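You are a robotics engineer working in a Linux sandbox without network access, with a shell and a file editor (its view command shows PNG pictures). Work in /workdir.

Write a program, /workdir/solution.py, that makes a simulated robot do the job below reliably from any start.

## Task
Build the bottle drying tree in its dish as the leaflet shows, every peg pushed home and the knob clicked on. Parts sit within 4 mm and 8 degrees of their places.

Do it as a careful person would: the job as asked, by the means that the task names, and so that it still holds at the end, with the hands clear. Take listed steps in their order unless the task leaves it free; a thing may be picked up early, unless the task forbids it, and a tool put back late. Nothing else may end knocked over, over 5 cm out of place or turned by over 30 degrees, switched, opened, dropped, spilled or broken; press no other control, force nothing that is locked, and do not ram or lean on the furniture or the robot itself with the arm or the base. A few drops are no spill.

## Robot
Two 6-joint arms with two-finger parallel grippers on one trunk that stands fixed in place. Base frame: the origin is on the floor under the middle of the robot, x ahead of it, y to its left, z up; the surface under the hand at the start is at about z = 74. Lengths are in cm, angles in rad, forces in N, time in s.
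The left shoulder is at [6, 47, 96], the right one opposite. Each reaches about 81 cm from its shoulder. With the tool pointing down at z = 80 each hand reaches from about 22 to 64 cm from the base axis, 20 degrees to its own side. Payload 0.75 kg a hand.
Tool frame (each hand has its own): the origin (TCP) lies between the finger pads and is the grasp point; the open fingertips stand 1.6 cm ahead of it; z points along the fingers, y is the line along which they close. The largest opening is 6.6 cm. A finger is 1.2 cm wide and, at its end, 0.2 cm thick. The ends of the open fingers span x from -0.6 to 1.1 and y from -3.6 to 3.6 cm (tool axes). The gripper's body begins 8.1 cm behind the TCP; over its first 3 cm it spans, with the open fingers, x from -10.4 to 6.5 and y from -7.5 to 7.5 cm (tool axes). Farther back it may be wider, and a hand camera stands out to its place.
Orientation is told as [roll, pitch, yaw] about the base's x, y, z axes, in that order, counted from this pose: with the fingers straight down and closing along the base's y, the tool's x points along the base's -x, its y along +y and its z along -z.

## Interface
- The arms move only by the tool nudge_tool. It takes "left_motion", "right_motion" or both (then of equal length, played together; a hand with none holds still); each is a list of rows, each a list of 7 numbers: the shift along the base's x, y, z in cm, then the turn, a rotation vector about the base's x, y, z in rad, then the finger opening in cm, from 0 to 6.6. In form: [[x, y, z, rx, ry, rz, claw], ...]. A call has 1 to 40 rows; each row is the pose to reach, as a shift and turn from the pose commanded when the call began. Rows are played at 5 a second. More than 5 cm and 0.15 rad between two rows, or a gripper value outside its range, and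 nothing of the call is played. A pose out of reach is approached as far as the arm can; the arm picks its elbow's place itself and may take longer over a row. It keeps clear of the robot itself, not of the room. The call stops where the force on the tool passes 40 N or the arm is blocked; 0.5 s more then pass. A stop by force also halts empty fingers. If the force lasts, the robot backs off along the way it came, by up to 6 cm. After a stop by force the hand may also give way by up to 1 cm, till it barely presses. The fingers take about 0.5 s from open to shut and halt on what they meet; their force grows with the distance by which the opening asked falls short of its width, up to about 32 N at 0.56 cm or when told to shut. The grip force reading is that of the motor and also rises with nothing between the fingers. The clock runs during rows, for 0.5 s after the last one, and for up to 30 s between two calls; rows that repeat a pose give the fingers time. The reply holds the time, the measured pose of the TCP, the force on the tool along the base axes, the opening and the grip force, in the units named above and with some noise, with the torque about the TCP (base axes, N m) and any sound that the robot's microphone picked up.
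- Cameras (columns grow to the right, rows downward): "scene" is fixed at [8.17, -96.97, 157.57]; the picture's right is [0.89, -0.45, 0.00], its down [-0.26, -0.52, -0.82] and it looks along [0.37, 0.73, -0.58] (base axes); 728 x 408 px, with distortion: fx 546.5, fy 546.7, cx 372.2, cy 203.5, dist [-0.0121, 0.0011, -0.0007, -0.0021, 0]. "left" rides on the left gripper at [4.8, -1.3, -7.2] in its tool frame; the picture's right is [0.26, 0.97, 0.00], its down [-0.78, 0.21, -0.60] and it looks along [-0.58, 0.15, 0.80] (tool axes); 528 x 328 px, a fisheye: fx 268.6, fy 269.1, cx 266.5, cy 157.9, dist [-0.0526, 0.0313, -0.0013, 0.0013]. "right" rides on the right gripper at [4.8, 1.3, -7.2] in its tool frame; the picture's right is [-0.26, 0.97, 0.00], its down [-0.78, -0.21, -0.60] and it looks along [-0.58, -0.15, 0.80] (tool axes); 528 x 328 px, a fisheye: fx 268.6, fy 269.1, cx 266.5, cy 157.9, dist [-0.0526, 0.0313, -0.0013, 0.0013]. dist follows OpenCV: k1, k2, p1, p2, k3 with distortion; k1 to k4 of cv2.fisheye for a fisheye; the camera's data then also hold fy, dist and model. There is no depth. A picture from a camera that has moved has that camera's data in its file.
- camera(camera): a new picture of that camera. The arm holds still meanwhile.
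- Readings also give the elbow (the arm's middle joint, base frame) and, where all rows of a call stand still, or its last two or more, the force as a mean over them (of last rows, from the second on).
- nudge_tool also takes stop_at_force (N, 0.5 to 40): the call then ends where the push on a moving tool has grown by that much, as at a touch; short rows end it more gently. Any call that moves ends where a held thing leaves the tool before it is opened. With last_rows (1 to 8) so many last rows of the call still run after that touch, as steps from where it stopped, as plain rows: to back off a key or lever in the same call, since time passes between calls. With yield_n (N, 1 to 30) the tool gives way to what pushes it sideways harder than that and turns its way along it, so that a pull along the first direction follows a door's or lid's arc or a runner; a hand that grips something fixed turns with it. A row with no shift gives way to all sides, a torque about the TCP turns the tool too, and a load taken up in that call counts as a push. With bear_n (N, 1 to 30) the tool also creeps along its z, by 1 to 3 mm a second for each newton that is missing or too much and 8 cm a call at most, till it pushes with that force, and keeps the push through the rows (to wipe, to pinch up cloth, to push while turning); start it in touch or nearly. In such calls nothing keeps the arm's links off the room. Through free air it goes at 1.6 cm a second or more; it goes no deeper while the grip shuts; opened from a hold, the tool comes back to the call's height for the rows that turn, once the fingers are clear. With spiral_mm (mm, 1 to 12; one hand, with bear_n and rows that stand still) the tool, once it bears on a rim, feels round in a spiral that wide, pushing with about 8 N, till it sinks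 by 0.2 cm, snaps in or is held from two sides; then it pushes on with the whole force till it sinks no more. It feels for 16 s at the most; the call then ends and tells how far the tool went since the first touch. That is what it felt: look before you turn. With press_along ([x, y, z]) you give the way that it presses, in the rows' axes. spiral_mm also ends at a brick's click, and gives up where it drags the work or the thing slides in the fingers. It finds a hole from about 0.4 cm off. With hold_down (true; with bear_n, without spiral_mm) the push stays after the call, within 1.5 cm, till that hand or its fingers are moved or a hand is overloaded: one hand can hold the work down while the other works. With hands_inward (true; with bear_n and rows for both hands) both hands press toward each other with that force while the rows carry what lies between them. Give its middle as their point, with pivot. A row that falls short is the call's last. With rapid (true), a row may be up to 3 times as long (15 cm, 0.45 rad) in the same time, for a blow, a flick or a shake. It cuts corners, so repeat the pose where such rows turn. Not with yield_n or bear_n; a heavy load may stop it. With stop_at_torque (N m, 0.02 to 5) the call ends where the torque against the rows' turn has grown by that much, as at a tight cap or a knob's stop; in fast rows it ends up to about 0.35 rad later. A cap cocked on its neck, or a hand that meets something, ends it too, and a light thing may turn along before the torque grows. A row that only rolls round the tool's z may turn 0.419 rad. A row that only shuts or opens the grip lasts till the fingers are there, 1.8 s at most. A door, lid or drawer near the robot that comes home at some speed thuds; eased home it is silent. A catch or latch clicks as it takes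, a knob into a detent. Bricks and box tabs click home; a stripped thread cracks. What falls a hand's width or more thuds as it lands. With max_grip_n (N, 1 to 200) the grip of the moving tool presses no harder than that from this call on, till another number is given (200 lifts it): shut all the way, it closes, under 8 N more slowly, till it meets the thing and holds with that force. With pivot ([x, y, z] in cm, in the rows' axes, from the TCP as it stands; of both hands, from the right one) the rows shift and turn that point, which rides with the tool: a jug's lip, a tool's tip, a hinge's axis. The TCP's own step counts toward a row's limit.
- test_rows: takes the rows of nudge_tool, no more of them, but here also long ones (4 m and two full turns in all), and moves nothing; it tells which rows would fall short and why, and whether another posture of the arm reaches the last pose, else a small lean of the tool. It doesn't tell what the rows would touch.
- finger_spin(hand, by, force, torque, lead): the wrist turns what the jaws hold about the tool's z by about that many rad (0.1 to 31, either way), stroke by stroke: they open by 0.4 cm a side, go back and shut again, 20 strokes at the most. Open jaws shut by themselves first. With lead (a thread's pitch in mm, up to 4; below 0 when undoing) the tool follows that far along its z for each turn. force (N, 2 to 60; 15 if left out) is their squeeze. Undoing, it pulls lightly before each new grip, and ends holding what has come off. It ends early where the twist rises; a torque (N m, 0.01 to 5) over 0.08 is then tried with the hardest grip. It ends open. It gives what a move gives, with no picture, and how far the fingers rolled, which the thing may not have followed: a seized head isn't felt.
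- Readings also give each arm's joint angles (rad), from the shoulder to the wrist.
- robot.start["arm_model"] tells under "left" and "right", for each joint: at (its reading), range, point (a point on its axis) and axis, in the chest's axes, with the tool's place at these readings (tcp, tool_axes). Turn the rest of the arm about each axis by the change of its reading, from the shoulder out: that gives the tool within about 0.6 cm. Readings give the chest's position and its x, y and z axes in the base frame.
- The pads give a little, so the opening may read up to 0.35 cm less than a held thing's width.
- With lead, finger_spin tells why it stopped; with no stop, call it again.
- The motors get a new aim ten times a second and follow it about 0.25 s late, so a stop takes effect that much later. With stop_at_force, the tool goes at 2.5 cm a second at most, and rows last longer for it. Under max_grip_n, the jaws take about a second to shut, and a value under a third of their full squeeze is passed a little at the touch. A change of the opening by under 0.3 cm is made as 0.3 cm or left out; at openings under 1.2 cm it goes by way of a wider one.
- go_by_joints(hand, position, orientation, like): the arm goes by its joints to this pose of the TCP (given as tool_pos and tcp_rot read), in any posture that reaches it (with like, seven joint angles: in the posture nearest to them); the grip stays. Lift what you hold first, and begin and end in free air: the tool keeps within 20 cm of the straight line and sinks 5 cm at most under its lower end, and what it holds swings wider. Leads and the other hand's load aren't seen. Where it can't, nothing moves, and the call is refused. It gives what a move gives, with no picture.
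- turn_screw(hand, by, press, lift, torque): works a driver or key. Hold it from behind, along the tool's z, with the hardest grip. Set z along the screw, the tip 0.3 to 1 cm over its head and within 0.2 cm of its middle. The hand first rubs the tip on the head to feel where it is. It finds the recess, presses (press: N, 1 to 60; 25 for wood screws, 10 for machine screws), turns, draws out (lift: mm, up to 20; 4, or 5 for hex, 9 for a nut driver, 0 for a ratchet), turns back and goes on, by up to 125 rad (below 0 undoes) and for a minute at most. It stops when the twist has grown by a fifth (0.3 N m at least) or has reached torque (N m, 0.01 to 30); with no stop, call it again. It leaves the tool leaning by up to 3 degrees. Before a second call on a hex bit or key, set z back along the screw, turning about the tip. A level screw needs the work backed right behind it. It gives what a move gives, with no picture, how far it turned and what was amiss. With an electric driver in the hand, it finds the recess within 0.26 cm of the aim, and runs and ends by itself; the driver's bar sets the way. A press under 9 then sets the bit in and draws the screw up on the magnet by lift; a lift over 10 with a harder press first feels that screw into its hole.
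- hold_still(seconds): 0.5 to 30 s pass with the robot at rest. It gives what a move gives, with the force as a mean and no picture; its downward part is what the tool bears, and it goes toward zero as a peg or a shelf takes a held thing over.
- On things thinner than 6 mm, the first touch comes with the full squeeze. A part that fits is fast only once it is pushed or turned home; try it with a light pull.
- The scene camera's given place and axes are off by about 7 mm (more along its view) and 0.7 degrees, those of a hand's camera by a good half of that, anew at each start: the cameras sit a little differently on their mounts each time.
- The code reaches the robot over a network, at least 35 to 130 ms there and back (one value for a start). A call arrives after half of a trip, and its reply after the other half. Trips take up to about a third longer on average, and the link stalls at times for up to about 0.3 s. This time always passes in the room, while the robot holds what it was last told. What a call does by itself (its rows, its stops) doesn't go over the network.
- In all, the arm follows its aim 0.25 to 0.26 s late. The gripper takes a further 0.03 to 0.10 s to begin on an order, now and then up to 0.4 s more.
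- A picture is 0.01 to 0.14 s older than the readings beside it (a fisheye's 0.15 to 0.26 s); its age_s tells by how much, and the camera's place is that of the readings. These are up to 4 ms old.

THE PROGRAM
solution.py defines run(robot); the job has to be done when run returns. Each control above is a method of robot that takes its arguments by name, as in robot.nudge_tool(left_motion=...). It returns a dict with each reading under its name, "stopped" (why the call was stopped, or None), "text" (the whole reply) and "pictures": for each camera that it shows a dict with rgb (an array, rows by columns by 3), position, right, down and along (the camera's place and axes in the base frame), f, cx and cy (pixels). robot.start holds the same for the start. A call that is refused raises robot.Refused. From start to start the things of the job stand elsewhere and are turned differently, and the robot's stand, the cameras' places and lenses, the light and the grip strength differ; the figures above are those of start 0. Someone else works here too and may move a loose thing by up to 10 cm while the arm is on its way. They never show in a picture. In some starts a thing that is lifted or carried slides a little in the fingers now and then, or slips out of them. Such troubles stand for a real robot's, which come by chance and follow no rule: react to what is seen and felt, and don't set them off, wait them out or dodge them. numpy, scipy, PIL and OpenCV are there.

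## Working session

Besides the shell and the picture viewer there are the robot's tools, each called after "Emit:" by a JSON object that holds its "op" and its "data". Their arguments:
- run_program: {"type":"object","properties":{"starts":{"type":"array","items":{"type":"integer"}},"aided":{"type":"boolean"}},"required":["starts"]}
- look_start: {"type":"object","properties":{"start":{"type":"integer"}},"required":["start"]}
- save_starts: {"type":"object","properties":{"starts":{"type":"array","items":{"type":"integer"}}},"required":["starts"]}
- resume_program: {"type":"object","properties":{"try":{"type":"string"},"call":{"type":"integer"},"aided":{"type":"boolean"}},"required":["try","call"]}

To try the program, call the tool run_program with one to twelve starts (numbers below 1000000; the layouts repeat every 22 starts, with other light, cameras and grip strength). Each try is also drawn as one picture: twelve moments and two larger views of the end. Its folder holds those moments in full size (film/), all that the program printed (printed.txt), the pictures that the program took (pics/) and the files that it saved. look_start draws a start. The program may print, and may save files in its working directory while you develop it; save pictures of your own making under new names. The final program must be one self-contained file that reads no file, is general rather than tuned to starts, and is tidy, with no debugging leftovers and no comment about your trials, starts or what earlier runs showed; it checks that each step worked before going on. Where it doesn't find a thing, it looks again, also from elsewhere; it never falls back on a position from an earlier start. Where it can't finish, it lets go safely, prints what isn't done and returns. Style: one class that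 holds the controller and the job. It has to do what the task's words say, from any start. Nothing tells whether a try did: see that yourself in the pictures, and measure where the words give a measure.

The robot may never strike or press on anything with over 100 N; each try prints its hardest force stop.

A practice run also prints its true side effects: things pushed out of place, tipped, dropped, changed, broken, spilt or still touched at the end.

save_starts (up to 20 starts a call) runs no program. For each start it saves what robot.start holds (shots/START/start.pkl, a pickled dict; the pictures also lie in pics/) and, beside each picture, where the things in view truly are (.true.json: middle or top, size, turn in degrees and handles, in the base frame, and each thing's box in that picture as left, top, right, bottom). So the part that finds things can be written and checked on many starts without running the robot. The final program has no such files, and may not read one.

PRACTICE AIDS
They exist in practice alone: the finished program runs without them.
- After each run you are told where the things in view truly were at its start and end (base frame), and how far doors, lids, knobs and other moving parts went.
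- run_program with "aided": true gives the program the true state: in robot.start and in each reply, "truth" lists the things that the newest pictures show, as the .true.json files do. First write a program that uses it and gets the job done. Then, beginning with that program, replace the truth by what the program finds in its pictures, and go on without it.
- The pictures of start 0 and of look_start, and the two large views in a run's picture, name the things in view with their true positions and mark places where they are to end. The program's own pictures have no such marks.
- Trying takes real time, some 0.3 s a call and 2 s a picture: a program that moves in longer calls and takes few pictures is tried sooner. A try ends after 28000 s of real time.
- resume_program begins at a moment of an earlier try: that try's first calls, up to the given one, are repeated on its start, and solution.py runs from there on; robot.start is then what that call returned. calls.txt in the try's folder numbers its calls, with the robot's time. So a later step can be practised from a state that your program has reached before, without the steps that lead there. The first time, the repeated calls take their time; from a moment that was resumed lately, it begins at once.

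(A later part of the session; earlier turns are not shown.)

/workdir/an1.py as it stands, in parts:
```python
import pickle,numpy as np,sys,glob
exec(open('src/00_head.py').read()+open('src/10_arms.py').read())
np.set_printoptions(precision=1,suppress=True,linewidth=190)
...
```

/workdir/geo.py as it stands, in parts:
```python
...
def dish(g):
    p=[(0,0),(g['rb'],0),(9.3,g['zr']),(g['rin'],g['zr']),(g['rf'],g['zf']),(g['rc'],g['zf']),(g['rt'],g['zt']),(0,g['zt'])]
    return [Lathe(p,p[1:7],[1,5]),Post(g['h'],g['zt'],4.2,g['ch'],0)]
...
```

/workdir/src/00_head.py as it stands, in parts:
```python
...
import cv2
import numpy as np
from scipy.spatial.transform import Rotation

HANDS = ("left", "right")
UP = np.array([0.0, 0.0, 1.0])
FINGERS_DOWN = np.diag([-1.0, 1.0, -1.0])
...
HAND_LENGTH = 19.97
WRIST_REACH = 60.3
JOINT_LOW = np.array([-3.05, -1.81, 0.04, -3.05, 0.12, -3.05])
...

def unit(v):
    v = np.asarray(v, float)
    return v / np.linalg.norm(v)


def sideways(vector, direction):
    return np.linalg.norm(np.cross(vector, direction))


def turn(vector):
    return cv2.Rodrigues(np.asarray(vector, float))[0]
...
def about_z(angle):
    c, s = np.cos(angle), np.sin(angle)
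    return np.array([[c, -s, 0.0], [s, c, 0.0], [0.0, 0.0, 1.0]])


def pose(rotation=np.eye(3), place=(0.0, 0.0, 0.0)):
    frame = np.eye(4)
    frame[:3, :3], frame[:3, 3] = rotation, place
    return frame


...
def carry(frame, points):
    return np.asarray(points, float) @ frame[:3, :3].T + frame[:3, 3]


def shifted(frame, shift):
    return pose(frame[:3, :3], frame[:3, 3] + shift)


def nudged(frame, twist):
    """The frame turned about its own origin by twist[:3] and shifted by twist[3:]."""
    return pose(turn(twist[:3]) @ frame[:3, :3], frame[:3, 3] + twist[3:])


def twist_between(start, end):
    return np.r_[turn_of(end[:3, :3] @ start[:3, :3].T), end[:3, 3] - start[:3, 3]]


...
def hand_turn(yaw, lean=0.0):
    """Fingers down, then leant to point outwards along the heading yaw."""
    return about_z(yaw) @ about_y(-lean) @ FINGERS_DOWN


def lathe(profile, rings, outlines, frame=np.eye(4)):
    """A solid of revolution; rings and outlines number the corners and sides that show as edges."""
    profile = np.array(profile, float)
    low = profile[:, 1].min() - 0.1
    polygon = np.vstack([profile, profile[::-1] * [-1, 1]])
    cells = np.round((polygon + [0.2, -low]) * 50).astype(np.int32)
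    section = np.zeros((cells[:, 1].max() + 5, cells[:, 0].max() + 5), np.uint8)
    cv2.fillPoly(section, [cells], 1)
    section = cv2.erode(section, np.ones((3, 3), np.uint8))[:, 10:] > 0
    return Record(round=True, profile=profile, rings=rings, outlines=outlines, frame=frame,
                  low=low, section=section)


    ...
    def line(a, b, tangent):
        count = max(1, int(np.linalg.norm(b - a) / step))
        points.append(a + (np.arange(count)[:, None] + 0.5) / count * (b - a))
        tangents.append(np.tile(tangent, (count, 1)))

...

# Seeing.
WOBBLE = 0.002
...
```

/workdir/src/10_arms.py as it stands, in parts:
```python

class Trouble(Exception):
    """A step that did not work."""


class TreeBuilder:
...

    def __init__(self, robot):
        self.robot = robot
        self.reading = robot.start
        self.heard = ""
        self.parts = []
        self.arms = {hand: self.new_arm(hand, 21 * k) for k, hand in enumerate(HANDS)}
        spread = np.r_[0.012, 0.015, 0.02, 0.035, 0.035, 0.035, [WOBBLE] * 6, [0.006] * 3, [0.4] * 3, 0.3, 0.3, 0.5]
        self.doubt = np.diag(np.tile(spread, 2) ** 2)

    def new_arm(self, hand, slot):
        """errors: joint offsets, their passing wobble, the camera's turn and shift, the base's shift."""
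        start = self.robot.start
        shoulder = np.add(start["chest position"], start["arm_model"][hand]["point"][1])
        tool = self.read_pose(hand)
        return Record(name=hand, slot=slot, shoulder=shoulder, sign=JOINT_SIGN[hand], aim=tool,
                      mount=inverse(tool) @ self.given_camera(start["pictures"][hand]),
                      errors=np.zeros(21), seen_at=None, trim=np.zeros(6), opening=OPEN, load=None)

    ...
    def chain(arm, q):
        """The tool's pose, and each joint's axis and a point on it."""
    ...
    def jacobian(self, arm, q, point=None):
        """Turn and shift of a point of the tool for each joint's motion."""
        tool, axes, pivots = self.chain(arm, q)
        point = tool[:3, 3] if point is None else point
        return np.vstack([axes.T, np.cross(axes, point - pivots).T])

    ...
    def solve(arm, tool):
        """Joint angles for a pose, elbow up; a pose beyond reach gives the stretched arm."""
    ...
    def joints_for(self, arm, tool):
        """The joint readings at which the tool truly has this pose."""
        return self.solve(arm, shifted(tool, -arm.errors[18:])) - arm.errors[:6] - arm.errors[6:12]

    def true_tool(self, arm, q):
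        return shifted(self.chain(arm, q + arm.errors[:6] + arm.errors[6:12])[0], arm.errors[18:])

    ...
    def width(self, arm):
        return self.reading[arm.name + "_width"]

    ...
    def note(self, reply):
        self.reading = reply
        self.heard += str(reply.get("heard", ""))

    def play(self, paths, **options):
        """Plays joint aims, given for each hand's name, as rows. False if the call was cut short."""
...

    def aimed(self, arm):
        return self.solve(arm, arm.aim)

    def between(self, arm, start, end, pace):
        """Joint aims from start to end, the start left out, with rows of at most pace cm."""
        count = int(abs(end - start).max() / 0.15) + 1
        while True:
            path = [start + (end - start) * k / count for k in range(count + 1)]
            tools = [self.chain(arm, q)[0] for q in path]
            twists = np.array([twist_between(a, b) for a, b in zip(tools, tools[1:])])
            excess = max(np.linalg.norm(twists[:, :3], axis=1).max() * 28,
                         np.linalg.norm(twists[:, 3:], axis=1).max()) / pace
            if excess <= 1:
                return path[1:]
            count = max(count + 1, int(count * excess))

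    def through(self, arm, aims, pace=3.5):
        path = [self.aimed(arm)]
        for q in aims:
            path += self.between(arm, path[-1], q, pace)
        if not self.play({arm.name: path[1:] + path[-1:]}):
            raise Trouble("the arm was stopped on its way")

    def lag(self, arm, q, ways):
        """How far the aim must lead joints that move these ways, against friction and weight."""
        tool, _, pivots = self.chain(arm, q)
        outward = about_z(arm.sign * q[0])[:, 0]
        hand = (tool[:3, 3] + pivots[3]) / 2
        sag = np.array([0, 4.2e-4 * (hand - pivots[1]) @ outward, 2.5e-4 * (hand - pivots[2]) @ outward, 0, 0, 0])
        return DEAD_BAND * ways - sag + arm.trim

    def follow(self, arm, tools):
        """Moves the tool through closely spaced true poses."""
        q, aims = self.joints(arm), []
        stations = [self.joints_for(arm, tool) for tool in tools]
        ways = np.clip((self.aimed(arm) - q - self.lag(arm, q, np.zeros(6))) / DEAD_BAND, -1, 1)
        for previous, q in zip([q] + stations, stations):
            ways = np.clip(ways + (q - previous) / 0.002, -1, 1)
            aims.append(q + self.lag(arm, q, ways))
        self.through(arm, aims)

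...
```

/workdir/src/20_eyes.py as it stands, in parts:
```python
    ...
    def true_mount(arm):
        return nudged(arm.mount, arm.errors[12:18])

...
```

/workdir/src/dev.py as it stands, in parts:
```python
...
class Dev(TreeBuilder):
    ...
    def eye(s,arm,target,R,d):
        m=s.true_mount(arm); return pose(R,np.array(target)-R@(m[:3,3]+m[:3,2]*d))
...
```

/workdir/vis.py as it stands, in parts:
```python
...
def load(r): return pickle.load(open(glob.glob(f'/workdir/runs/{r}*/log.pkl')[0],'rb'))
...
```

```bash
cd /workdir
mkdir -p old && cp -r src old/src1 && cp xl.py old/
python3 - <<'E'
import re
p='src/00_head.py'; s=open(p).read()
s=s.replace('''import numpy as np
from scipy.spatial.transform''','''import numpy as np
from scipy.spatial.distance import cdist
from scipy.spatial.transform''')
a=s.index('WRIST_REACH'); b=s.index('def unit(')
s=s[:a]+'''JOINT_LOW = np.array([-3.0, -1.75, 0.5, -2.95, 0.16, -2.95])
JOINT_HIGH = np.array([3.0, 1.17, 3.0, 2.95, 2.12, 2.95])
DEAD_BAND = np.array([0.006, 0.012, 0.010, 0.002, 0.005, 0.006])
STIFFNESS = np.array([7000, 26000, 22000, 3000, 7500, 2000])
SAG = np.array([0, 4.2e-4, 2.8e-4, 1.0e-3, 0, 0])
OPEN = 6.6
PAD = np.array([0.3, 0.0, 0.8])
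NO_PUSH = np.zeros(3)

# Balls (x, y, z, radius) that enclose the hand; a finger's y counts from its pad.
FINGER_BALLS = np.array([(0.0, 0.1, 1.3, 0.35), (0.75, 0.1, 1.3, 0.35), (-0.2, 0.3, 0.3, 0.45), (0.7, 0.3, 0.3, 0.45),
                         (-0.5, 0.7, -1.0, 0.7), (0.7, 0.7, -1.0, 0.7), (-0.8, 1.2, -2.4, 0.9), (0.8, 1.2, -2.4, 0.9),
                         (-0.8, 3.0, -4.3, 1.4), (0.8, 3.0, -4.3, 1.4), (-1.0, 1.4, -4.5, 1.3), (1.0, 1.4, -4.5, 1.3),
                         (0.0, 2.4, -6.8, 2.5)])
BODY_BALLS = np.array([(0, -4.5, -10.2, 3.0), (0, 4.5, -10.2, 3.0), (0, 0, -11.5, 4.0), (4.7, -1, -9.0, 2.3),
                       (4.7, 1, -9.0, 2.3), (-7.8, 0, -10.2, 3.0), (-4.5, 0, -12.0, 3.3), (0, 0, -16, 3.8)])

# The room: the board's top, and the front edge and top of the robot's own platform.
BOARD = 75.0
PLATFORM = np.array([18.2, 83.3])
LEAFLET_SLANT = 0.45

# The kit.
POST_HALF = 0.8
POST_HEIGHT = 1.62
DISH_SEAT = 2.6
HUB_SEAT = 5.38
CUP_SEAT = 2.22
SOCKET_SLANT = 0.715
SOCKET_MOUTH = np.array([3.21, 0.0, 3.42])
SOCKET_DEPTH = 1.9
PEG_LENGTH = 8.2
PEG_COLLAR = 2.3


'''+s[b:]
a=s.index('# Seeing.'); b=s.index('class Trouble')
s=s[:a]+'''def ring_of_balls(count, radius, height, size):
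    return [(*about_z(2 * np.pi * k / count) @ [radius, 0, height], size) for k in range(count)]


BALLS = {kind: np.array(balls, float) for kind, balls in {
    "dish": ring_of_balls(32, 8.6, 1.4, 1.1) + [(0, 0, 0.2, 2.9), (0, 0, 3.4, 1.1)],
    "hub": ring_of_balls(4, 2.8, 2.95, 1.15) + [(0, 0, z, 1.8) for z in (1.5, 2.8, 4.0)] + [(0, 0, 6.2, 1.1)],
    "peg": [(0, 0, z, 0.65) for z in np.linspace(0.6, 7.6, 9)] + [(0, 0, 2.45, 0.85)],
    "holder": [(0, 0, 0.7, 1.3)],
    "cup": ring_of_balls(10, 2.1, 3.0, 1.0) + [(0, 0, 1.5, 1.8), (0, 0, 4.3, 0.6)],
    "knob": [(0, 0, 0.9, 1.0), (0, 0, 2.31, 1.5)]}.items()}

# How each kind is handled. It is gripped at that height with the fingers opened so far, and then reads that
# width; the fingers are clear of it after that retreat; it goes in by that travel under that series of pushes.
KIT = {
    "dish": Record(count=1, height=DISH_SEAT + 1.27, opening=2.8, width=1.49, retreat=4.0),
    "hub": Record(count=3, height=HUB_SEAT + 1.27, opening=2.8, width=1.49, retreat=4.0,
                  travel=POST_HEIGHT, pushes=(0, 2, 4)),
    "peg": Record(count=12, height=4.1, opening=2.8, width=1.05, retreat=7.0,
                  travel=SOCKET_DEPTH, pushes=(3, 6, 9, 12, 15, 18, 21, 24)),
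    "cup": Record(count=1, height=4.1, opening=2.4, width=0.85, retreat=4.5, travel=POST_HEIGHT, pushes=(0, 2, 4)),
    "knob": Record(count=1, height=2.0, opening=4.4, width=2.87, retreat=5.0,
                   travel=2.58, pushes=(2, 5, 9, 13, 17, 21, 25, 29)),
    "holder": Record(count=12),
}
PLAY = np.array([0.006, 0.006, 0.035, 0.07, 0.07, 0.02])
SEARCH = [(0, 0), (0, 0), (0.2, 0), (-0.2, 0), (0, 0.2), (0, -0.2), (0, 0)]

# Seeing.
WOBBLE = 0.002
SIGHT_STEPS = np.r_[0.08, 0.16, 0.26, np.arange(0.4, 4, 0.14), np.arange(4, 14, 0.3)]
BOUNDS = {"dish": (1.5, 9.5), "hub": (3.5, 4.2), "peg": (4.1, 4.3), "cup": (2.6, 3.4), "knob": (1.9, 2.2),
          "holder": (0.8, 1.4)}


'''+s[b:]
s=s.replace('''def sideways(vector, direction):
    return np.linalg.norm(np.cross(vector, direction))


''','')
s=s.replace('''def lathe(profile''','''def hold_on(kind, yaw, lean):
    """The tool's pose, in a part's frame, that grips it from the heading yaw."""
    rotation = hand_turn(yaw, lean)
    return pose(rotation, UP * KIT[kind].height - rotation @ PAD)


def raised(frame, height):
    return frame @ pose(place=UP * height)


def spun(frame, angle):
    return frame @ pose(about_z(angle))


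def swung(frame, point, angle):
    """The frame turned about the vertical through a point."""
    return pose(about_z(angle), point - about_z(angle) @ point) @ frame


def placed(frame, balls):
    return np.c_[carry(frame, balls[:, :3]), balls[:, 3]]


def gap_between(balls, others):
    return (cdist(balls[:, :3], others[:, :3]) - balls[:, 3:] - others[:, 3]).min(initial=np.inf)


def lathe(profile''')
s=s.replace("}\n\ndef ring_of_balls","}\n\n\ndef ring_of_balls")
a=s.index('    def __init__(self, robot)'); b=s.index('    def new_arm')
s=s[:a]+'''    def __init__(self, robot):
        self.robot = robot
        self.reading = robot.start
        self.heard = ""
        self.arms = {hand: self.new_arm(hand, 21 * k) for k, hand in enumerate(HANDS)}
        kinds = [kind for kind in KIT for _ in range(KIT[kind].count)]
        self.parts = [Record(slot=42 + 6 * k, kind=kind, state="missing", frame=np.eye(4), rack=False, keyed=False,
                             seen_from=None, misses=0, parent=None, seat=None, home=False)
                      for k, kind in enumerate(kinds)]
        self.dish = self.parts[0]
        self.built = []
        self.leaflet_foot = 50.0
        spread = np.r_[0.012, 0.015, 0.02, 0.035, 0.035, 0.035, [WOBBLE] * 6, [0.006] * 3, [0.4] * 3, 0.3, 0.3, 0.5]
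        self.doubt = np.diag(np.r_[spread, spread, np.zeros(6 * len(kinds))] ** 2)

'''+s[b:]
s=s.replace("errors=np.zeros(21), seen_at=None, trim=np.zeros(6), opening=OPEN, load=None)","errors=np.zeros(21), seen_at=None, trim=np.zeros(6), opening=OPEN, load=None,\n                      knows_fingers=False)")
open(p,'w').write(s)

p='src/10_arms.py'; s=open(p).read()
a=s.index('    def aimed(self')
s=s[:a]+'''    def aimed(self, arm):
        return self.solve(arm, arm.aim)

    def aim_for(self, arm, q, push=NO_PUSH):
        """The aim that holds the joints at q against their weight, and presses with a force."""
        tool, _, pivots = self.chain(arm, q)
        weight = self.jacobian(arm, q, (tool[:3, 3] + pivots[3]) / 2)[5]
        return q + SAG * weight + arm.trim + self.jacobian(arm, q)[3:].T @ push / STIFFNESS

    def between(self, arm, start, end, pace):
        """Joint aims from start to end, the start left out, with rows of at most pace cm."""
        count = int(abs(end - start).max() / 0.15) + 1
        while True:
            path = [start + (end - start) * k / count for k in range(count + 1)]
            tools = [self.chain(arm, q)[0] for q in path]
            twists = np.array([twist_between(a, b) for a, b in zip(tools, tools[1:])])
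            excess = max(np.linalg.norm(twists[:, :3], axis=1).max() * 28,
                         np.linalg.norm(twists[:, 3:], axis=1).max()) / pace
            if excess <= 1:
                return path[1:]
            count = max(count + 1, int(count * excess))

    def through(self, routes, pace=3.8):
        """Moves arms, given by name, through joint aims."""
        paths = {}
        for hand, aims in routes.items():
            path = [self.aimed(self.arms[hand])]
            for q in aims:
                path += self.between(self.arms[hand], path[-1], q, pace)
            paths[hand] = path[1:] + path[-1:]
        whole = self.play(paths)
        self.check_loads()
        if not whole:
            raise Trouble("an arm was stopped on its way")

    def follow(self, arm, tools):
        """Moves the tool through closely spaced true poses, leading each joint by its friction."""
        q, aims = self.joints(arm), []
        stations = [self.joints_for(arm, tool) for tool in tools]
        ways = np.clip((self.aimed(arm) - self.aim_for(arm, q)) / DEAD_BAND, -1, 1)
        for previous, q in zip([q] + stations, stations):
            ways = np.clip(ways + (q - previous) / 0.002, -1, 1)
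            aims.append(self.aim_for(arm, q) + DEAD_BAND * ways)
        self.through({arm.name: aims})

    def slide(self, arm, goal, step=1.2):
        """Moves the tool to a true pose along a straight line."""
        start = self.tool(arm)
        twist = twist_between(start, goal)
        count = int(max(np.linalg.norm(twist[3:]), 25 * np.linalg.norm(twist[:3])) / step) + 1
        self.follow(arm, [nudged(start, twist * k / count) for k in range(1, count + 1)])

    def shake(self, moves, first=1.0, last=1.0, swings=4):
        """Moves (arm, true pose, push) a short way while the aims swing across the joints' friction."""
        sway = np.repeat(np.linspace(first, last, swings) * (-1) ** np.arange(swings), 2)
        share = np.minimum(np.arange(1, len(sway) + 1) / (0.6 * len(sway)), 1)
        routes = {}
        for arm, goal, push in moves:
            start, aim = self.aimed(arm), self.aim_for(arm, self.joints_for(arm, goal), push)
            routes[arm.name] = [*(start + np.outer(share, aim - start)
                                  + np.outer(sway, DEAD_BAND * [1, 1, -1, 1, 1, 1])), aim]
        self.through(routes)

    def settle(self, goals, tolerance=0.15, tries=3):
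        """Brings each (arm, true pose) there exactly, learning what its weight still costs."""
        for _ in range(tries):
            self.shake([(arm, goal, NO_PUSH) for arm, goal in goals], 1.6, 0.7, 6)
            for arm, goal in goals:
                arm.trim = np.clip(arm.trim + 0.55 * (self.joints_for(arm, goal) - self.joints(arm)), -0.03, 0.03)
            goals = [(arm, goal) for arm, goal in goals
                     if np.linalg.norm(self.tool(arm)[:3, 3] - goal[:3, 3]) > tolerance]
            if not goals:
                return

    def relax(self, arms):
        """Ends a push without pulling."""
        self.through({arm.name: [self.aim_for(arm, self.joints(arm))] for arm in arms}, 1.0)

    def grip(self, arms, opening):
        for arm in arms:
            arm.opening = opening
        self.play({arm.name: [self.aimed(arm)] * 2 for arm in arms})

    def take_aim(self, arm):
        """Makes the commanded pose known by sending the arm to where it is."""
        q = self.joints(arm)
        aim = self.chain(arm, self.aim_for(arm, q))[0]
        angles = Rotation.from_matrix(aim[:3, :3] @ FINGERS_DOWN).as_euler("xyz")
        try:
            self.note(self.robot.go_by_joints(hand=arm.name, position=aim[:3, 3].tolist(),
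                                              orientation=angles.tolist(), like=np.insert(q, 2, 0).tolist()))
            arm.aim = aim
        except self.robot.Refused:
            pass

    def check_loads(self):
        for arm in self.arms.values():
            if arm.load and self.width(arm) < 0.5 * KIT[arm.load.part.kind].width:
                part, arm.load = arm.load.part, None
                self.lose(part, self.tool(arm)[:3, 3])
                raise Trouble(f"the {part.kind} slipped out of the fingers")
'''
open(p,'w').write(s)
E
cat > src/15_room.py <<'E'

    # ---------------------------------------------------------------- room

    def those(self, kind=None, *states):
        return [part for part in self.parts if kind in (None, part.kind) and part.state in states]

    def unfound(self):
        return [part for part in self.those(None, "missing", "glimpsed") if part.kind != "holder"]

    def in_hand(self, arm):
        """The held part's pose in the tool's frame."""
        return self.true_mount(arm) @ arm.load.frame

    def place_of(self, part):
        for arm in self.arms.values():
            if arm.load and arm.load.part is part:
                return self.tool(arm) @ self.in_hand(arm)
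        return part.frame

    def obstacles(self, skip=(), spin=0.0):
        """The balls of all standing parts, with the tree turned by spin."""
        balls = [np.zeros((0, 4))]
        for part in self.those(None, "glimpsed", "loose", "built"):
            frame = swung(part.frame, self.dish.frame[:3, 3], spin) if part.state == "built" else part.frame
            if part not in skip:
                balls += [placed(frame, BALLS[kind]) for kind in [part.kind] + ["holder"] * part.rack]
        return np.vstack(balls)

    def arm_balls(self, arm, q, opening, laden=False):
        tool, _, pivots = self.chain(arm, q + arm.errors[:6])
        finger = FINGER_BALLS + [0, opening / 2, 0, 0]
        balls = [finger, finger * [1, -1, 1, 1], BODY_BALLS]
        if laden and arm.load:
            balls.append(placed(self.in_hand(arm), BALLS[arm.load.part.kind]))
        forearm = np.c_[np.linspace(pivots[3], pivots[2], 6), np.full(6, 3.8)]
        return np.vstack([placed(tool, np.vstack(balls)), forearm]) + [*arm.errors[18:], 0]

    def clearance(self, balls, obstacles, floor=BOARD):
        """The least distance of balls from the obstacles, the floor, the leaflet and the robot's platform."""
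        x, _, z, radius = balls.T
        leaflet = (self.leaflet_foot - x) * np.cos(LEAFLET_SLANT) + (z - BOARD) * np.sin(LEAFLET_SLANT)
        beyond = balls[:, [0, 2]] - PLATFORM
        platform = np.linalg.norm(np.maximum(beyond, 0), axis=1) + np.minimum(beyond.max(1), 0)
        return min(gap_between(balls, obstacles), (np.min([z - floor, leaflet, platform], 0) - radius).min())

    @staticmethod
    def strain(q):
        """Grows as the joints near their limits or the arm its full stretch."""
        margin = np.minimum(q - JOINT_LOW, JOINT_HIGH - q)
        return np.inf if margin.min() < 0 else (np.maximum(1 - margin / 0.45, 0) ** 2).sum() * 2

    def effort(self, arm, tools, opening, obstacles, least=0.25, floor=BOARD):
        """How awkward and how cramped the worst of these poses is; infinite if one cannot be taken."""
        joints = [self.joints_for(arm, tool) for tool in tools]
        strain = max(map(self.strain, joints))
        if strain == np.inf:
            return np.inf
        balls = np.vstack([self.arm_balls(arm, q, opening) for q in joints])
        gap = self.clearance(balls, obstacles, floor)
        if balls[:, 0].min() < PLATFORM[0] + 8:
            as_read = Record(**{**vars(arm), "errors": np.zeros(21)})
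            gap = min([gap] + [self.clearance(self.arm_balls(as_read, q, opening), obstacles[:0], 0) for q in joints])
        return np.inf if gap < least else strain + 2 * max(1 - (gap - least) / 1.5, 0) ** 2

    def safe_floor(self):
        """Hands keep above the tallest part while there is one whose place is not known."""
        return BOARD + (PEG_LENGTH if self.unfound() else 0)

    def parking(self, arm):
        return pose(hand_turn(0.3 * arm.sign), (28, -35 * arm.sign, 100))

    def route(self, arm, goal):
        """Joint angles that lead clear of everything to a pose, or None."""
        other = self.other(arm)
        theirs = self.arm_balls(other, self.joints(other), self.width(other), True) + [0, 0, 0, 1]
        obstacles, floor = np.vstack([self.obstacles(), theirs]), self.safe_floor()
        opening = max(arm.opening, self.width(arm))

        def gap(q):
            return self.clearance(self.arm_balls(arm, q, opening, True), obstacles, floor)

        def lifted(q, height):
            tool = self.true_tool(arm, q)
            inward = unit((arm.shoulder - tool[:3, 3]) * [1, 1, 0])
            return np.clip(self.joints_for(arm, shifted(tool, height * (UP + inward / 3))), JOINT_LOW, JOINT_HIGH)

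        start, end = self.joints(arm), self.joints_for(arm, goal)
        ends = [(self.true_tool(arm, q)[:3, 3], gap(q) - 0.3) for q in (start, end)]

        def free(q):
            place = self.true_tool(arm, q)[:3, 3]
            return gap(q) > min([1.8] + [least + 0.15 * np.linalg.norm(place - point) for point, least in ends])

        parked = self.joints_for(arm, self.parking(arm))
        detours = [[]] + [[lifted((start + end) / 2, height)] for height in (5, 10)]
        detours += [[lifted(start, a), *middle, lifted(end, b)] for middle in ([], [parked])
                    for a, b in ((4, 4), (10, 4), (4, 10), (10, 10), (16, 5), (5, 16), (18, 18))]
        for detour in detours:
            stations = [start, *detour, end]
            if all(free(q) for a, b in zip(stations, stations[1:]) for q in self.between(arm, a, b, 1.5)):
                return stations[1:]
        return None

    def travel(self, arm, goal):
        """Moves to a pose through free air; the other arm makes way if it has to."""
        stations, other = self.route(arm, goal), self.other(arm)
        if stations is None and not (other.load and other.load.engaged):
            aside = self.route(other, self.parking(other))
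            if aside:
                self.through({other.name: [self.aim_for(other, q) for q in aside]})
                stations = self.route(arm, goal)
        if stations is None:
            raise Trouble("there is no free way for the arm")
        arm.trim *= np.exp(-abs(stations[-1] - self.joints(arm)).max())
        ways = np.clip((stations[-1] - [self.joints(arm), *stations][-2]) / 0.02, -1, 1)
        aims = [self.aim_for(arm, q) for q in stations]
        self.through({arm.name: aims[:-1] + [aims[-1] + DEAD_BAND * ways] * 2})

    def bearing(self, arm, point):
        return np.arctan2(*(point - arm.shoulder)[1::-1])

    def vantage(self, arm, target, swing=0.0, lean=0.5, distance=13.0):
        """A pose near the wanted one from which the hand points at a place, or None."""
        obstacles, floor, best = self.obstacles(), self.safe_floor(), (np.inf, None)
        changes = sorted((abs(a) + 1.5 * abs(b) + 1.2 * c, a, b, c) for a in (0, 0.3, -0.3, 0.7, -0.7, 1.3, -1.3)
                         for b in (0, 0.2, -0.2, 0.45, -0.45) for c in (0, 0.3, 0.7, 1.2))
        for cost, a, b, c in changes:
            if cost >= best[0]:
                break
            rotation = hand_turn(self.bearing(arm, target) + swing + a, min(lean + b, 1.15))
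            tool = pose(rotation, target - rotation[:, 2] * distance * (1 + c))
            cost += 0.5 * self.effort(arm, [tool], OPEN, obstacles, 2.0, floor)
            if cost < best[0]:
                best = (cost, tool)
        return best[1]
E
```

```text
Traceback (most recent call last):
  File "<stdin>", line 44, in <module>
ValueError: substring not found
```

```bash
cd /workdir && ls -la . src old && cat build.sh && wc -l src/*
```

```text
.:
total 300
drwxr-xr-x 10 agent agent  4096 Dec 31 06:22 .
drwxr-xr-x 22 root  root   4096 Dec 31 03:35 ..
drwxr-xr-x  2 agent agent  4096 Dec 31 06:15 __pycache__
-rw-r--r--  1 agent agent  1412 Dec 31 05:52 an1.py
-rw-r--r--  1 agent agent  3812 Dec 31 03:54 base.py
-rwxr-xr-x  1 agent agent   185 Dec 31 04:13 build.sh
-rw-r--r--  1 agent agent  2657 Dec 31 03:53 cal1.py
-rw-r--r--  1 agent agent  1551 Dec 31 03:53 cal2.py
-rw-r--r--  1 agent agent   924 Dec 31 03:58 cal3.py
-rw-r--r--  1 agent agent 89483 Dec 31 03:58 cal4.pkl
-rw-r--r--  1 agent agent  1090 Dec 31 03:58 cal4.py
-rw-r--r--  1 agent agent  1268 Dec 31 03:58 cal5.py
-rw-r--r--  1 agent agent  3299 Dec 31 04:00 cal6.py
-rw-r--r--  1 agent agent  1290 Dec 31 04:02 cal7.py
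-rw-r--r--  1 agent agent  1372 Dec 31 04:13 cal8.py
-rw-r--r--  1 agent agent   526 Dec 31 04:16 cal9.py
-rw-r--r--  1 agent agent   783 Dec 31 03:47 e1.py
-rw-r--r--  1 agent agent  1212 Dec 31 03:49 e2.py
-rw-r--r--  1 agent agent  2144 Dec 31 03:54 e3.py
-rw-r--r--  1 agent agent  7771 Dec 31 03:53 geo.py
-rw-r--r--  1 agent agent   682 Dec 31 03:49 kin.py
drwxr-xr-x  3 agent agent  4096 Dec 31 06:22 old
-rw-r--r--  1 agent agent   636 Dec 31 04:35 ov.py
drwxr-xr-x  2 agent agent  4096 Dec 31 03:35 pics
drwxr-xr-x 24 agent agent  4096 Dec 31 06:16 runs
drwxr-xr-x 22 agent agent  4096 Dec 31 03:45 shots
-rw-r--r--  1 agent agent 43725 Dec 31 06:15 solution.py
drwxr-xr-x  2 agent agent  4096 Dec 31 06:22 src
drwxr-xr-x  3 agent agent  4096 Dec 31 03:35 start0
-rw-r--r--  1 agent agent   937 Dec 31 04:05 t1.py
drwxr-xr-x  2 agent agent  4096 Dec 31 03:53 v
-rw-r--r--  1 agent agent  1145 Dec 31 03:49 vis.py
-rw-r--r--  1 agent agent  2371 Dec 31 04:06 x1.py
-rw-r--r--  1 agent agent  1280 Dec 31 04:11 x2.py
-rw-r--r--  1 agent agent   915 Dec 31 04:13 x3.py
-rw-r--r--  1 agent agent   917 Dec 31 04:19 x4.py
-rw-r--r--  1 agent agent  1636 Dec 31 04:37 x5.py
-rw-r--r--  1 agent agent  1904 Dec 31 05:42 x6.py
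-rw-r--r--  1 agent agent  1534 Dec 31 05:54 x7.py
-rw-r--r--  1 agent agent  2251 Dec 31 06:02 x8.py
-rw-r--r--  1 agent agent   915 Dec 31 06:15 x9.py
-rw-r--r--  1 agent agent  3148 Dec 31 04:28 xl.py

old:
total 16
drwxr-xr-x  3 agent agent 4096 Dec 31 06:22 .
drwxr-xr-x 10 agent agent 4096 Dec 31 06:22 ..
drwxr-xr-x  2 agent agent 4096 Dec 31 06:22 src1
-rw-r--r--  1 agent agent 3148 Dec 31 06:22 xl.py

src:
total 60
drwxr-xr-x  2 agent agent  4096 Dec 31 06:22 .
drwxr-xr-x 10 agent agent  4096 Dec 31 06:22 ..
-rw-r--r--  1 agent agent  7530 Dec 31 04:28 00_head.py
-rw-r--r--  1 agent agent  9939 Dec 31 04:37 10_arms.py
-rw-r--r--  1 agent agent  7124 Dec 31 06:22 15_room.py
-rw-r--r--  1 agent agent 18719 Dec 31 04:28 20_eyes.py
-rw-r--r--  1 agent agent  3474 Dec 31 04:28 dev.py
#!/bin/bash
cd /workdir; if [ -z "$1" ]; then cat src/[0-9]*.py src/zz_run.py > solution.py; else cat src/[0-9]*.py src/dev.py "$@" > solution.py; fi; python3 -m py_compile solution.py
  200 src/00_head.py
  205 src/10_arms.py
  135 src/15_room.py
  332 src/20_eyes.py
   64 src/dev.py
  936 total
```

```bash
cd /workdir && cat src/00_head.py
```

```text
"""Builds the bottle drying tree: three hubs with four pegs each, the cup and the knob.

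Lengths are in cm, angles in rad and forces in N. Poses are 4 x 4 matrices in the base frame.
"""
from types import SimpleNamespace as Record

import cv2
import numpy as np
from scipy.spatial.transform import Rotation

HANDS = ("left", "right")
UP = np.array([0.0, 0.0, 1.0])
FINGERS_DOWN = np.diag([-1.0, 1.0, -1.0])
QUARTER = np.pi / 2

# The arms.
JOINT_SIGN = {"left": -1.0, "right": 1.0}
UPPER_ARM = np.array([5.955, 0.0, 30.0])
FOREARM = 30.0
HAND_LENGTH = 19.97
WRIST_REACH = 60.3
JOINT_LOW = np.array([-3.05, -1.81, 0.04, -3.05, 0.12, -3.05])
JOINT_HIGH = np.array([3.05, 1.22, 3.1, 3.05, 2.19, 3.05])
DEAD_BAND = np.array([0.006, 0.012, 0.010, 0.002, 0.005, 0.006])
STIFFNESS = np.array([7000, 26000, 22000, 3000, 7500, 2000])
OPEN = 6.6

# The kit.
BOARD = 75.0
POST_HALF = 0.8
POST_HEIGHT = 1.62
DISH_SEAT = 2.6
HUB_SEAT = 5.38
SOCKET_SLANT = 0.715
SOCKET_MOUTH = np.array([3.21, 0.0, 3.42])
PEG_LENGTH = 8.2
PEG_COLLAR = 2.3
SOCKET_DEPTH = 1.9


def unit(v):
    v = np.asarray(v, float)
    return v / np.linalg.norm(v)


def sideways(vector, direction):
    return np.linalg.norm(np.cross(vector, direction))


def turn(vector):
    return cv2.Rodrigues(np.asarray(vector, float))[0]


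def turn_of(matrix):
    return Rotation.from_matrix(matrix).as_rotvec()


def about_y(angle):
    c, s = np.cos(angle), np.sin(angle)
    return np.array([[c, 0.0, s], [0.0, 1.0, 0.0], [-s, 0.0, c]])


def about_z(angle):
    c, s = np.cos(angle), np.sin(angle)
    return np.array([[c, -s, 0.0], [s, c, 0.0], [0.0, 0.0, 1.0]])


def pose(rotation=np.eye(3), place=(0.0, 0.0, 0.0)):
    frame = np.eye(4)
    frame[:3, :3], frame[:3, 3] = rotation, place
    return frame


def inverse(frame):
    return pose(frame[:3, :3].T, -frame[:3, :3].T @ frame[:3, 3])


def carry(frame, points):
    return np.asarray(points, float) @ frame[:3, :3].T + frame[:3, 3]


def shifted(frame, shift):
    return pose(frame[:3, :3], frame[:3, 3] + shift)


def nudged(frame, twist):
    """The frame turned about its own origin by twist[:3] and shifted by twist[3:]."""
    return pose(turn(twist[:3]) @ frame[:3, :3], frame[:3, 3] + twist[3:])


def twist_between(start, end):
    return np.r_[turn_of(end[:3, :3] @ start[:3, :3].T), end[:3, 3] - start[:3, 3]]


def heading(frame):
    return np.arctan2(frame[1, 0], frame[0, 0])


def wrapped(angle, period=2 * np.pi):
    return (angle + period / 2) % period - period / 2


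def hand_turn(yaw, lean=0.0):
    """Fingers down, then leant to point outwards along the heading yaw."""
    return about_z(yaw) @ about_y(-lean) @ FINGERS_DOWN


def lathe(profile, rings, outlines, frame=np.eye(4)):
    """A solid of revolution; rings and outlines number the corners and sides that show as edges."""
    profile = np.array(profile, float)
    low = profile[:, 1].min() - 0.1
    polygon = np.vstack([profile, profile[::-1] * [-1, 1]])
    cells = np.round((polygon + [0.2, -low]) * 50).astype(np.int32)
    section = np.zeros((cells[:, 1].max() + 5, cells[:, 0].max() + 5), np.uint8)
    cv2.fillPoly(section, [cells], 1)
    section = cv2.erode(section, np.ones((3, 3), np.uint8))[:, 10:] > 0
    return Record(round=True, profile=profile, rings=rings, outlines=outlines, frame=frame,
                  low=low, section=section)


def square_post(height, yaw):
    return Record(round=False, frame=pose(about_z(yaw), UP * height))


def contains(solid, points):
    x, y, z = np.moveaxis(carry(inverse(solid.frame), points), -1, 0)
    if solid.round:
        rows, columns = solid.section.shape
        return solid.section[np.clip(((z - solid.low) * 50 + 0.5).astype(int), 0, rows - 1),
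                             np.minimum((np.hypot(x, y) * 50 + 0.5).astype(int), columns - 1)]
    side = np.maximum(abs(x), abs(y))
    return ((side < POST_HALF - 0.02) & (z > -0.1) & (z < POST_HEIGHT - 0.02)
            & (side + z < POST_HALF + POST_HEIGHT - 0.18))


def edges(solid, eye, step):
    """Points on the creases of a solid and on its outline from the eye, with their tangents."""
    eye = carry(inverse(solid.frame), eye)
    points, tangents = [], []

    def line(a, b, tangent):
        count = max(1, int(np.linalg.norm(b - a) / step))
        points.append(a + (np.arange(count)[:, None] + 0.5) / count * (b - a))
        tangents.append(np.tile(tangent, (count, 1)))

    if solid.round:
        for r, z in solid.profile[list(solid.rings)]:
            a = np.linspace(0, 2 * np.pi, int(np.clip(2 * np.pi * r / step, 10, 140)), endpoint=False)
            points.append(np.c_[r * np.cos(a), r * np.sin(a), np.full(len(a), z)])
            tangents.append(np.c_[-np.sin(a), np.cos(a), np.zeros(len(a))])
        for k in solid.outlines:
            (r0, z0), (r1, z1) = solid.profile[k:k + 2]
            out, up = unit([z1 - z0, r0 - r1])
            cosine = (out * r0 + up * (z0 - eye[2])) / (out * np.hypot(*eye[:2]) + 1e-9)
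            if abs(cosine) < 0.97:
                for side in (-1, 1):
                    spin = about_z(np.arctan2(eye[1], eye[0]) + side * np.arccos(cosine))
                    line(spin @ [r0, 0, z0], spin @ [r1, 0, z1], spin @ [-up, 0, out])
    else:
        h, top, neck = POST_HALF, POST_HALF - 0.15, POST_HEIGHT - 0.15
        for k in range(4):
            spin = about_z(k * QUARTER)
            for a, b in (([h, -h, 0], [h, h, 0]), ([h, h, 0], [h, h, neck]),
                         ([h, -h, neck], [h, h, neck]),
                         ([top, -top, POST_HEIGHT], [top, top, POST_HEIGHT])):
                line(spin @ a, spin @ b, unit(spin @ b - spin @ a))
    if not points:
        return np.zeros((0, 3)), np.zeros((0, 3))
    return carry(solid.frame, np.vstack(points)), np.vstack(tangents) @ solid.frame[:3, :3].T


def socket_frame(k):
    """The mouth of a hub's socket in the hub's frame, z pointing out of it."""
    return pose(about_z(k * QUARTER)) @ pose(about_y(SOCKET_SLANT), SOCKET_MOUTH)


def dome(radius, rise, height, first, count):
    return [(radius * np.cos(a), height + rise * np.sin(a)) for a in np.linspace(first, QUARTER, count)]


SHAPES = {
    "dish": [lathe([(0, 0), (8.6, 0), (9.48, 2.31), (8.96, 2.31), (8.05, 0.79), (3.0, 0.79), (2.03, DISH_SEAT),
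                    (0, DISH_SEAT)], (2, 3, 4, 5, 6), (1, 5)), square_post(DISH_SEAT, 0.0)],
    "hub": [lathe([(0, 0), (1.7, 0), (1.7, HUB_SEAT - 0.03), (0, HUB_SEAT - 0.03)], (1, 2), (1,)),
            square_post(HUB_SEAT, QUARTER / 2)]
           + [lathe([(0, -3), (0.92, -3), (0.92, 0), (0.61, 0), (0.61, -2), (0, -2)], (2, 3), (1,),
                    socket_frame(k)) for k in range(4)],
    "peg": [lathe([(0, 0), (0.56, 0), (0.56, PEG_COLLAR), (0.85, PEG_COLLAR), (0.85, 2.6), (0.59, 2.6)]
                  + dome(0.59, 0.59, PEG_LENGTH - 0.59, 0, 7), (1, 3, 4), (1, 5, 6, 7, 8, 9, 10))],
    "holder": [lathe([(0.7, 0), (1.07, 0), (1.07, 1.55), (0.7, 1.55), (0.7, 0)], (1, 2), (1,))],
    "cup": [lathe([(0, 0), (1.7, 0), (1.7, 1.9), (2.7, 2.0), (2.98, 3.78), (2.72, 3.78), (2.48, 2.22), (0.49, 2.22),
                   (0.49, 4.7), (0.4, 4.8), (0, 4.8)], (1, 4, 5, 6, 7, 9), (1, 3, 7))],
    "knob": [lathe([(0, 0), (0.99, 0), (0.99, 1.37)] + dome(1.5, 1.255, 2.31, -0.85, 21), (1,),
                   (1, *range(3, 22)))],
}

# Seeing.
WOBBLE = 0.002
SIGHT_STEPS = np.r_[0.08, 0.16, 0.26, np.arange(0.4, 4, 0.14), np.arange(4, 14, 0.3)]
BOUNDS = {"dish": (1.5, 9.5), "hub": (3.5, 4.2), "peg": (4.1, 4.3), "cup": (2.6, 3.4), "knob": (1.9, 2.2)}
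```

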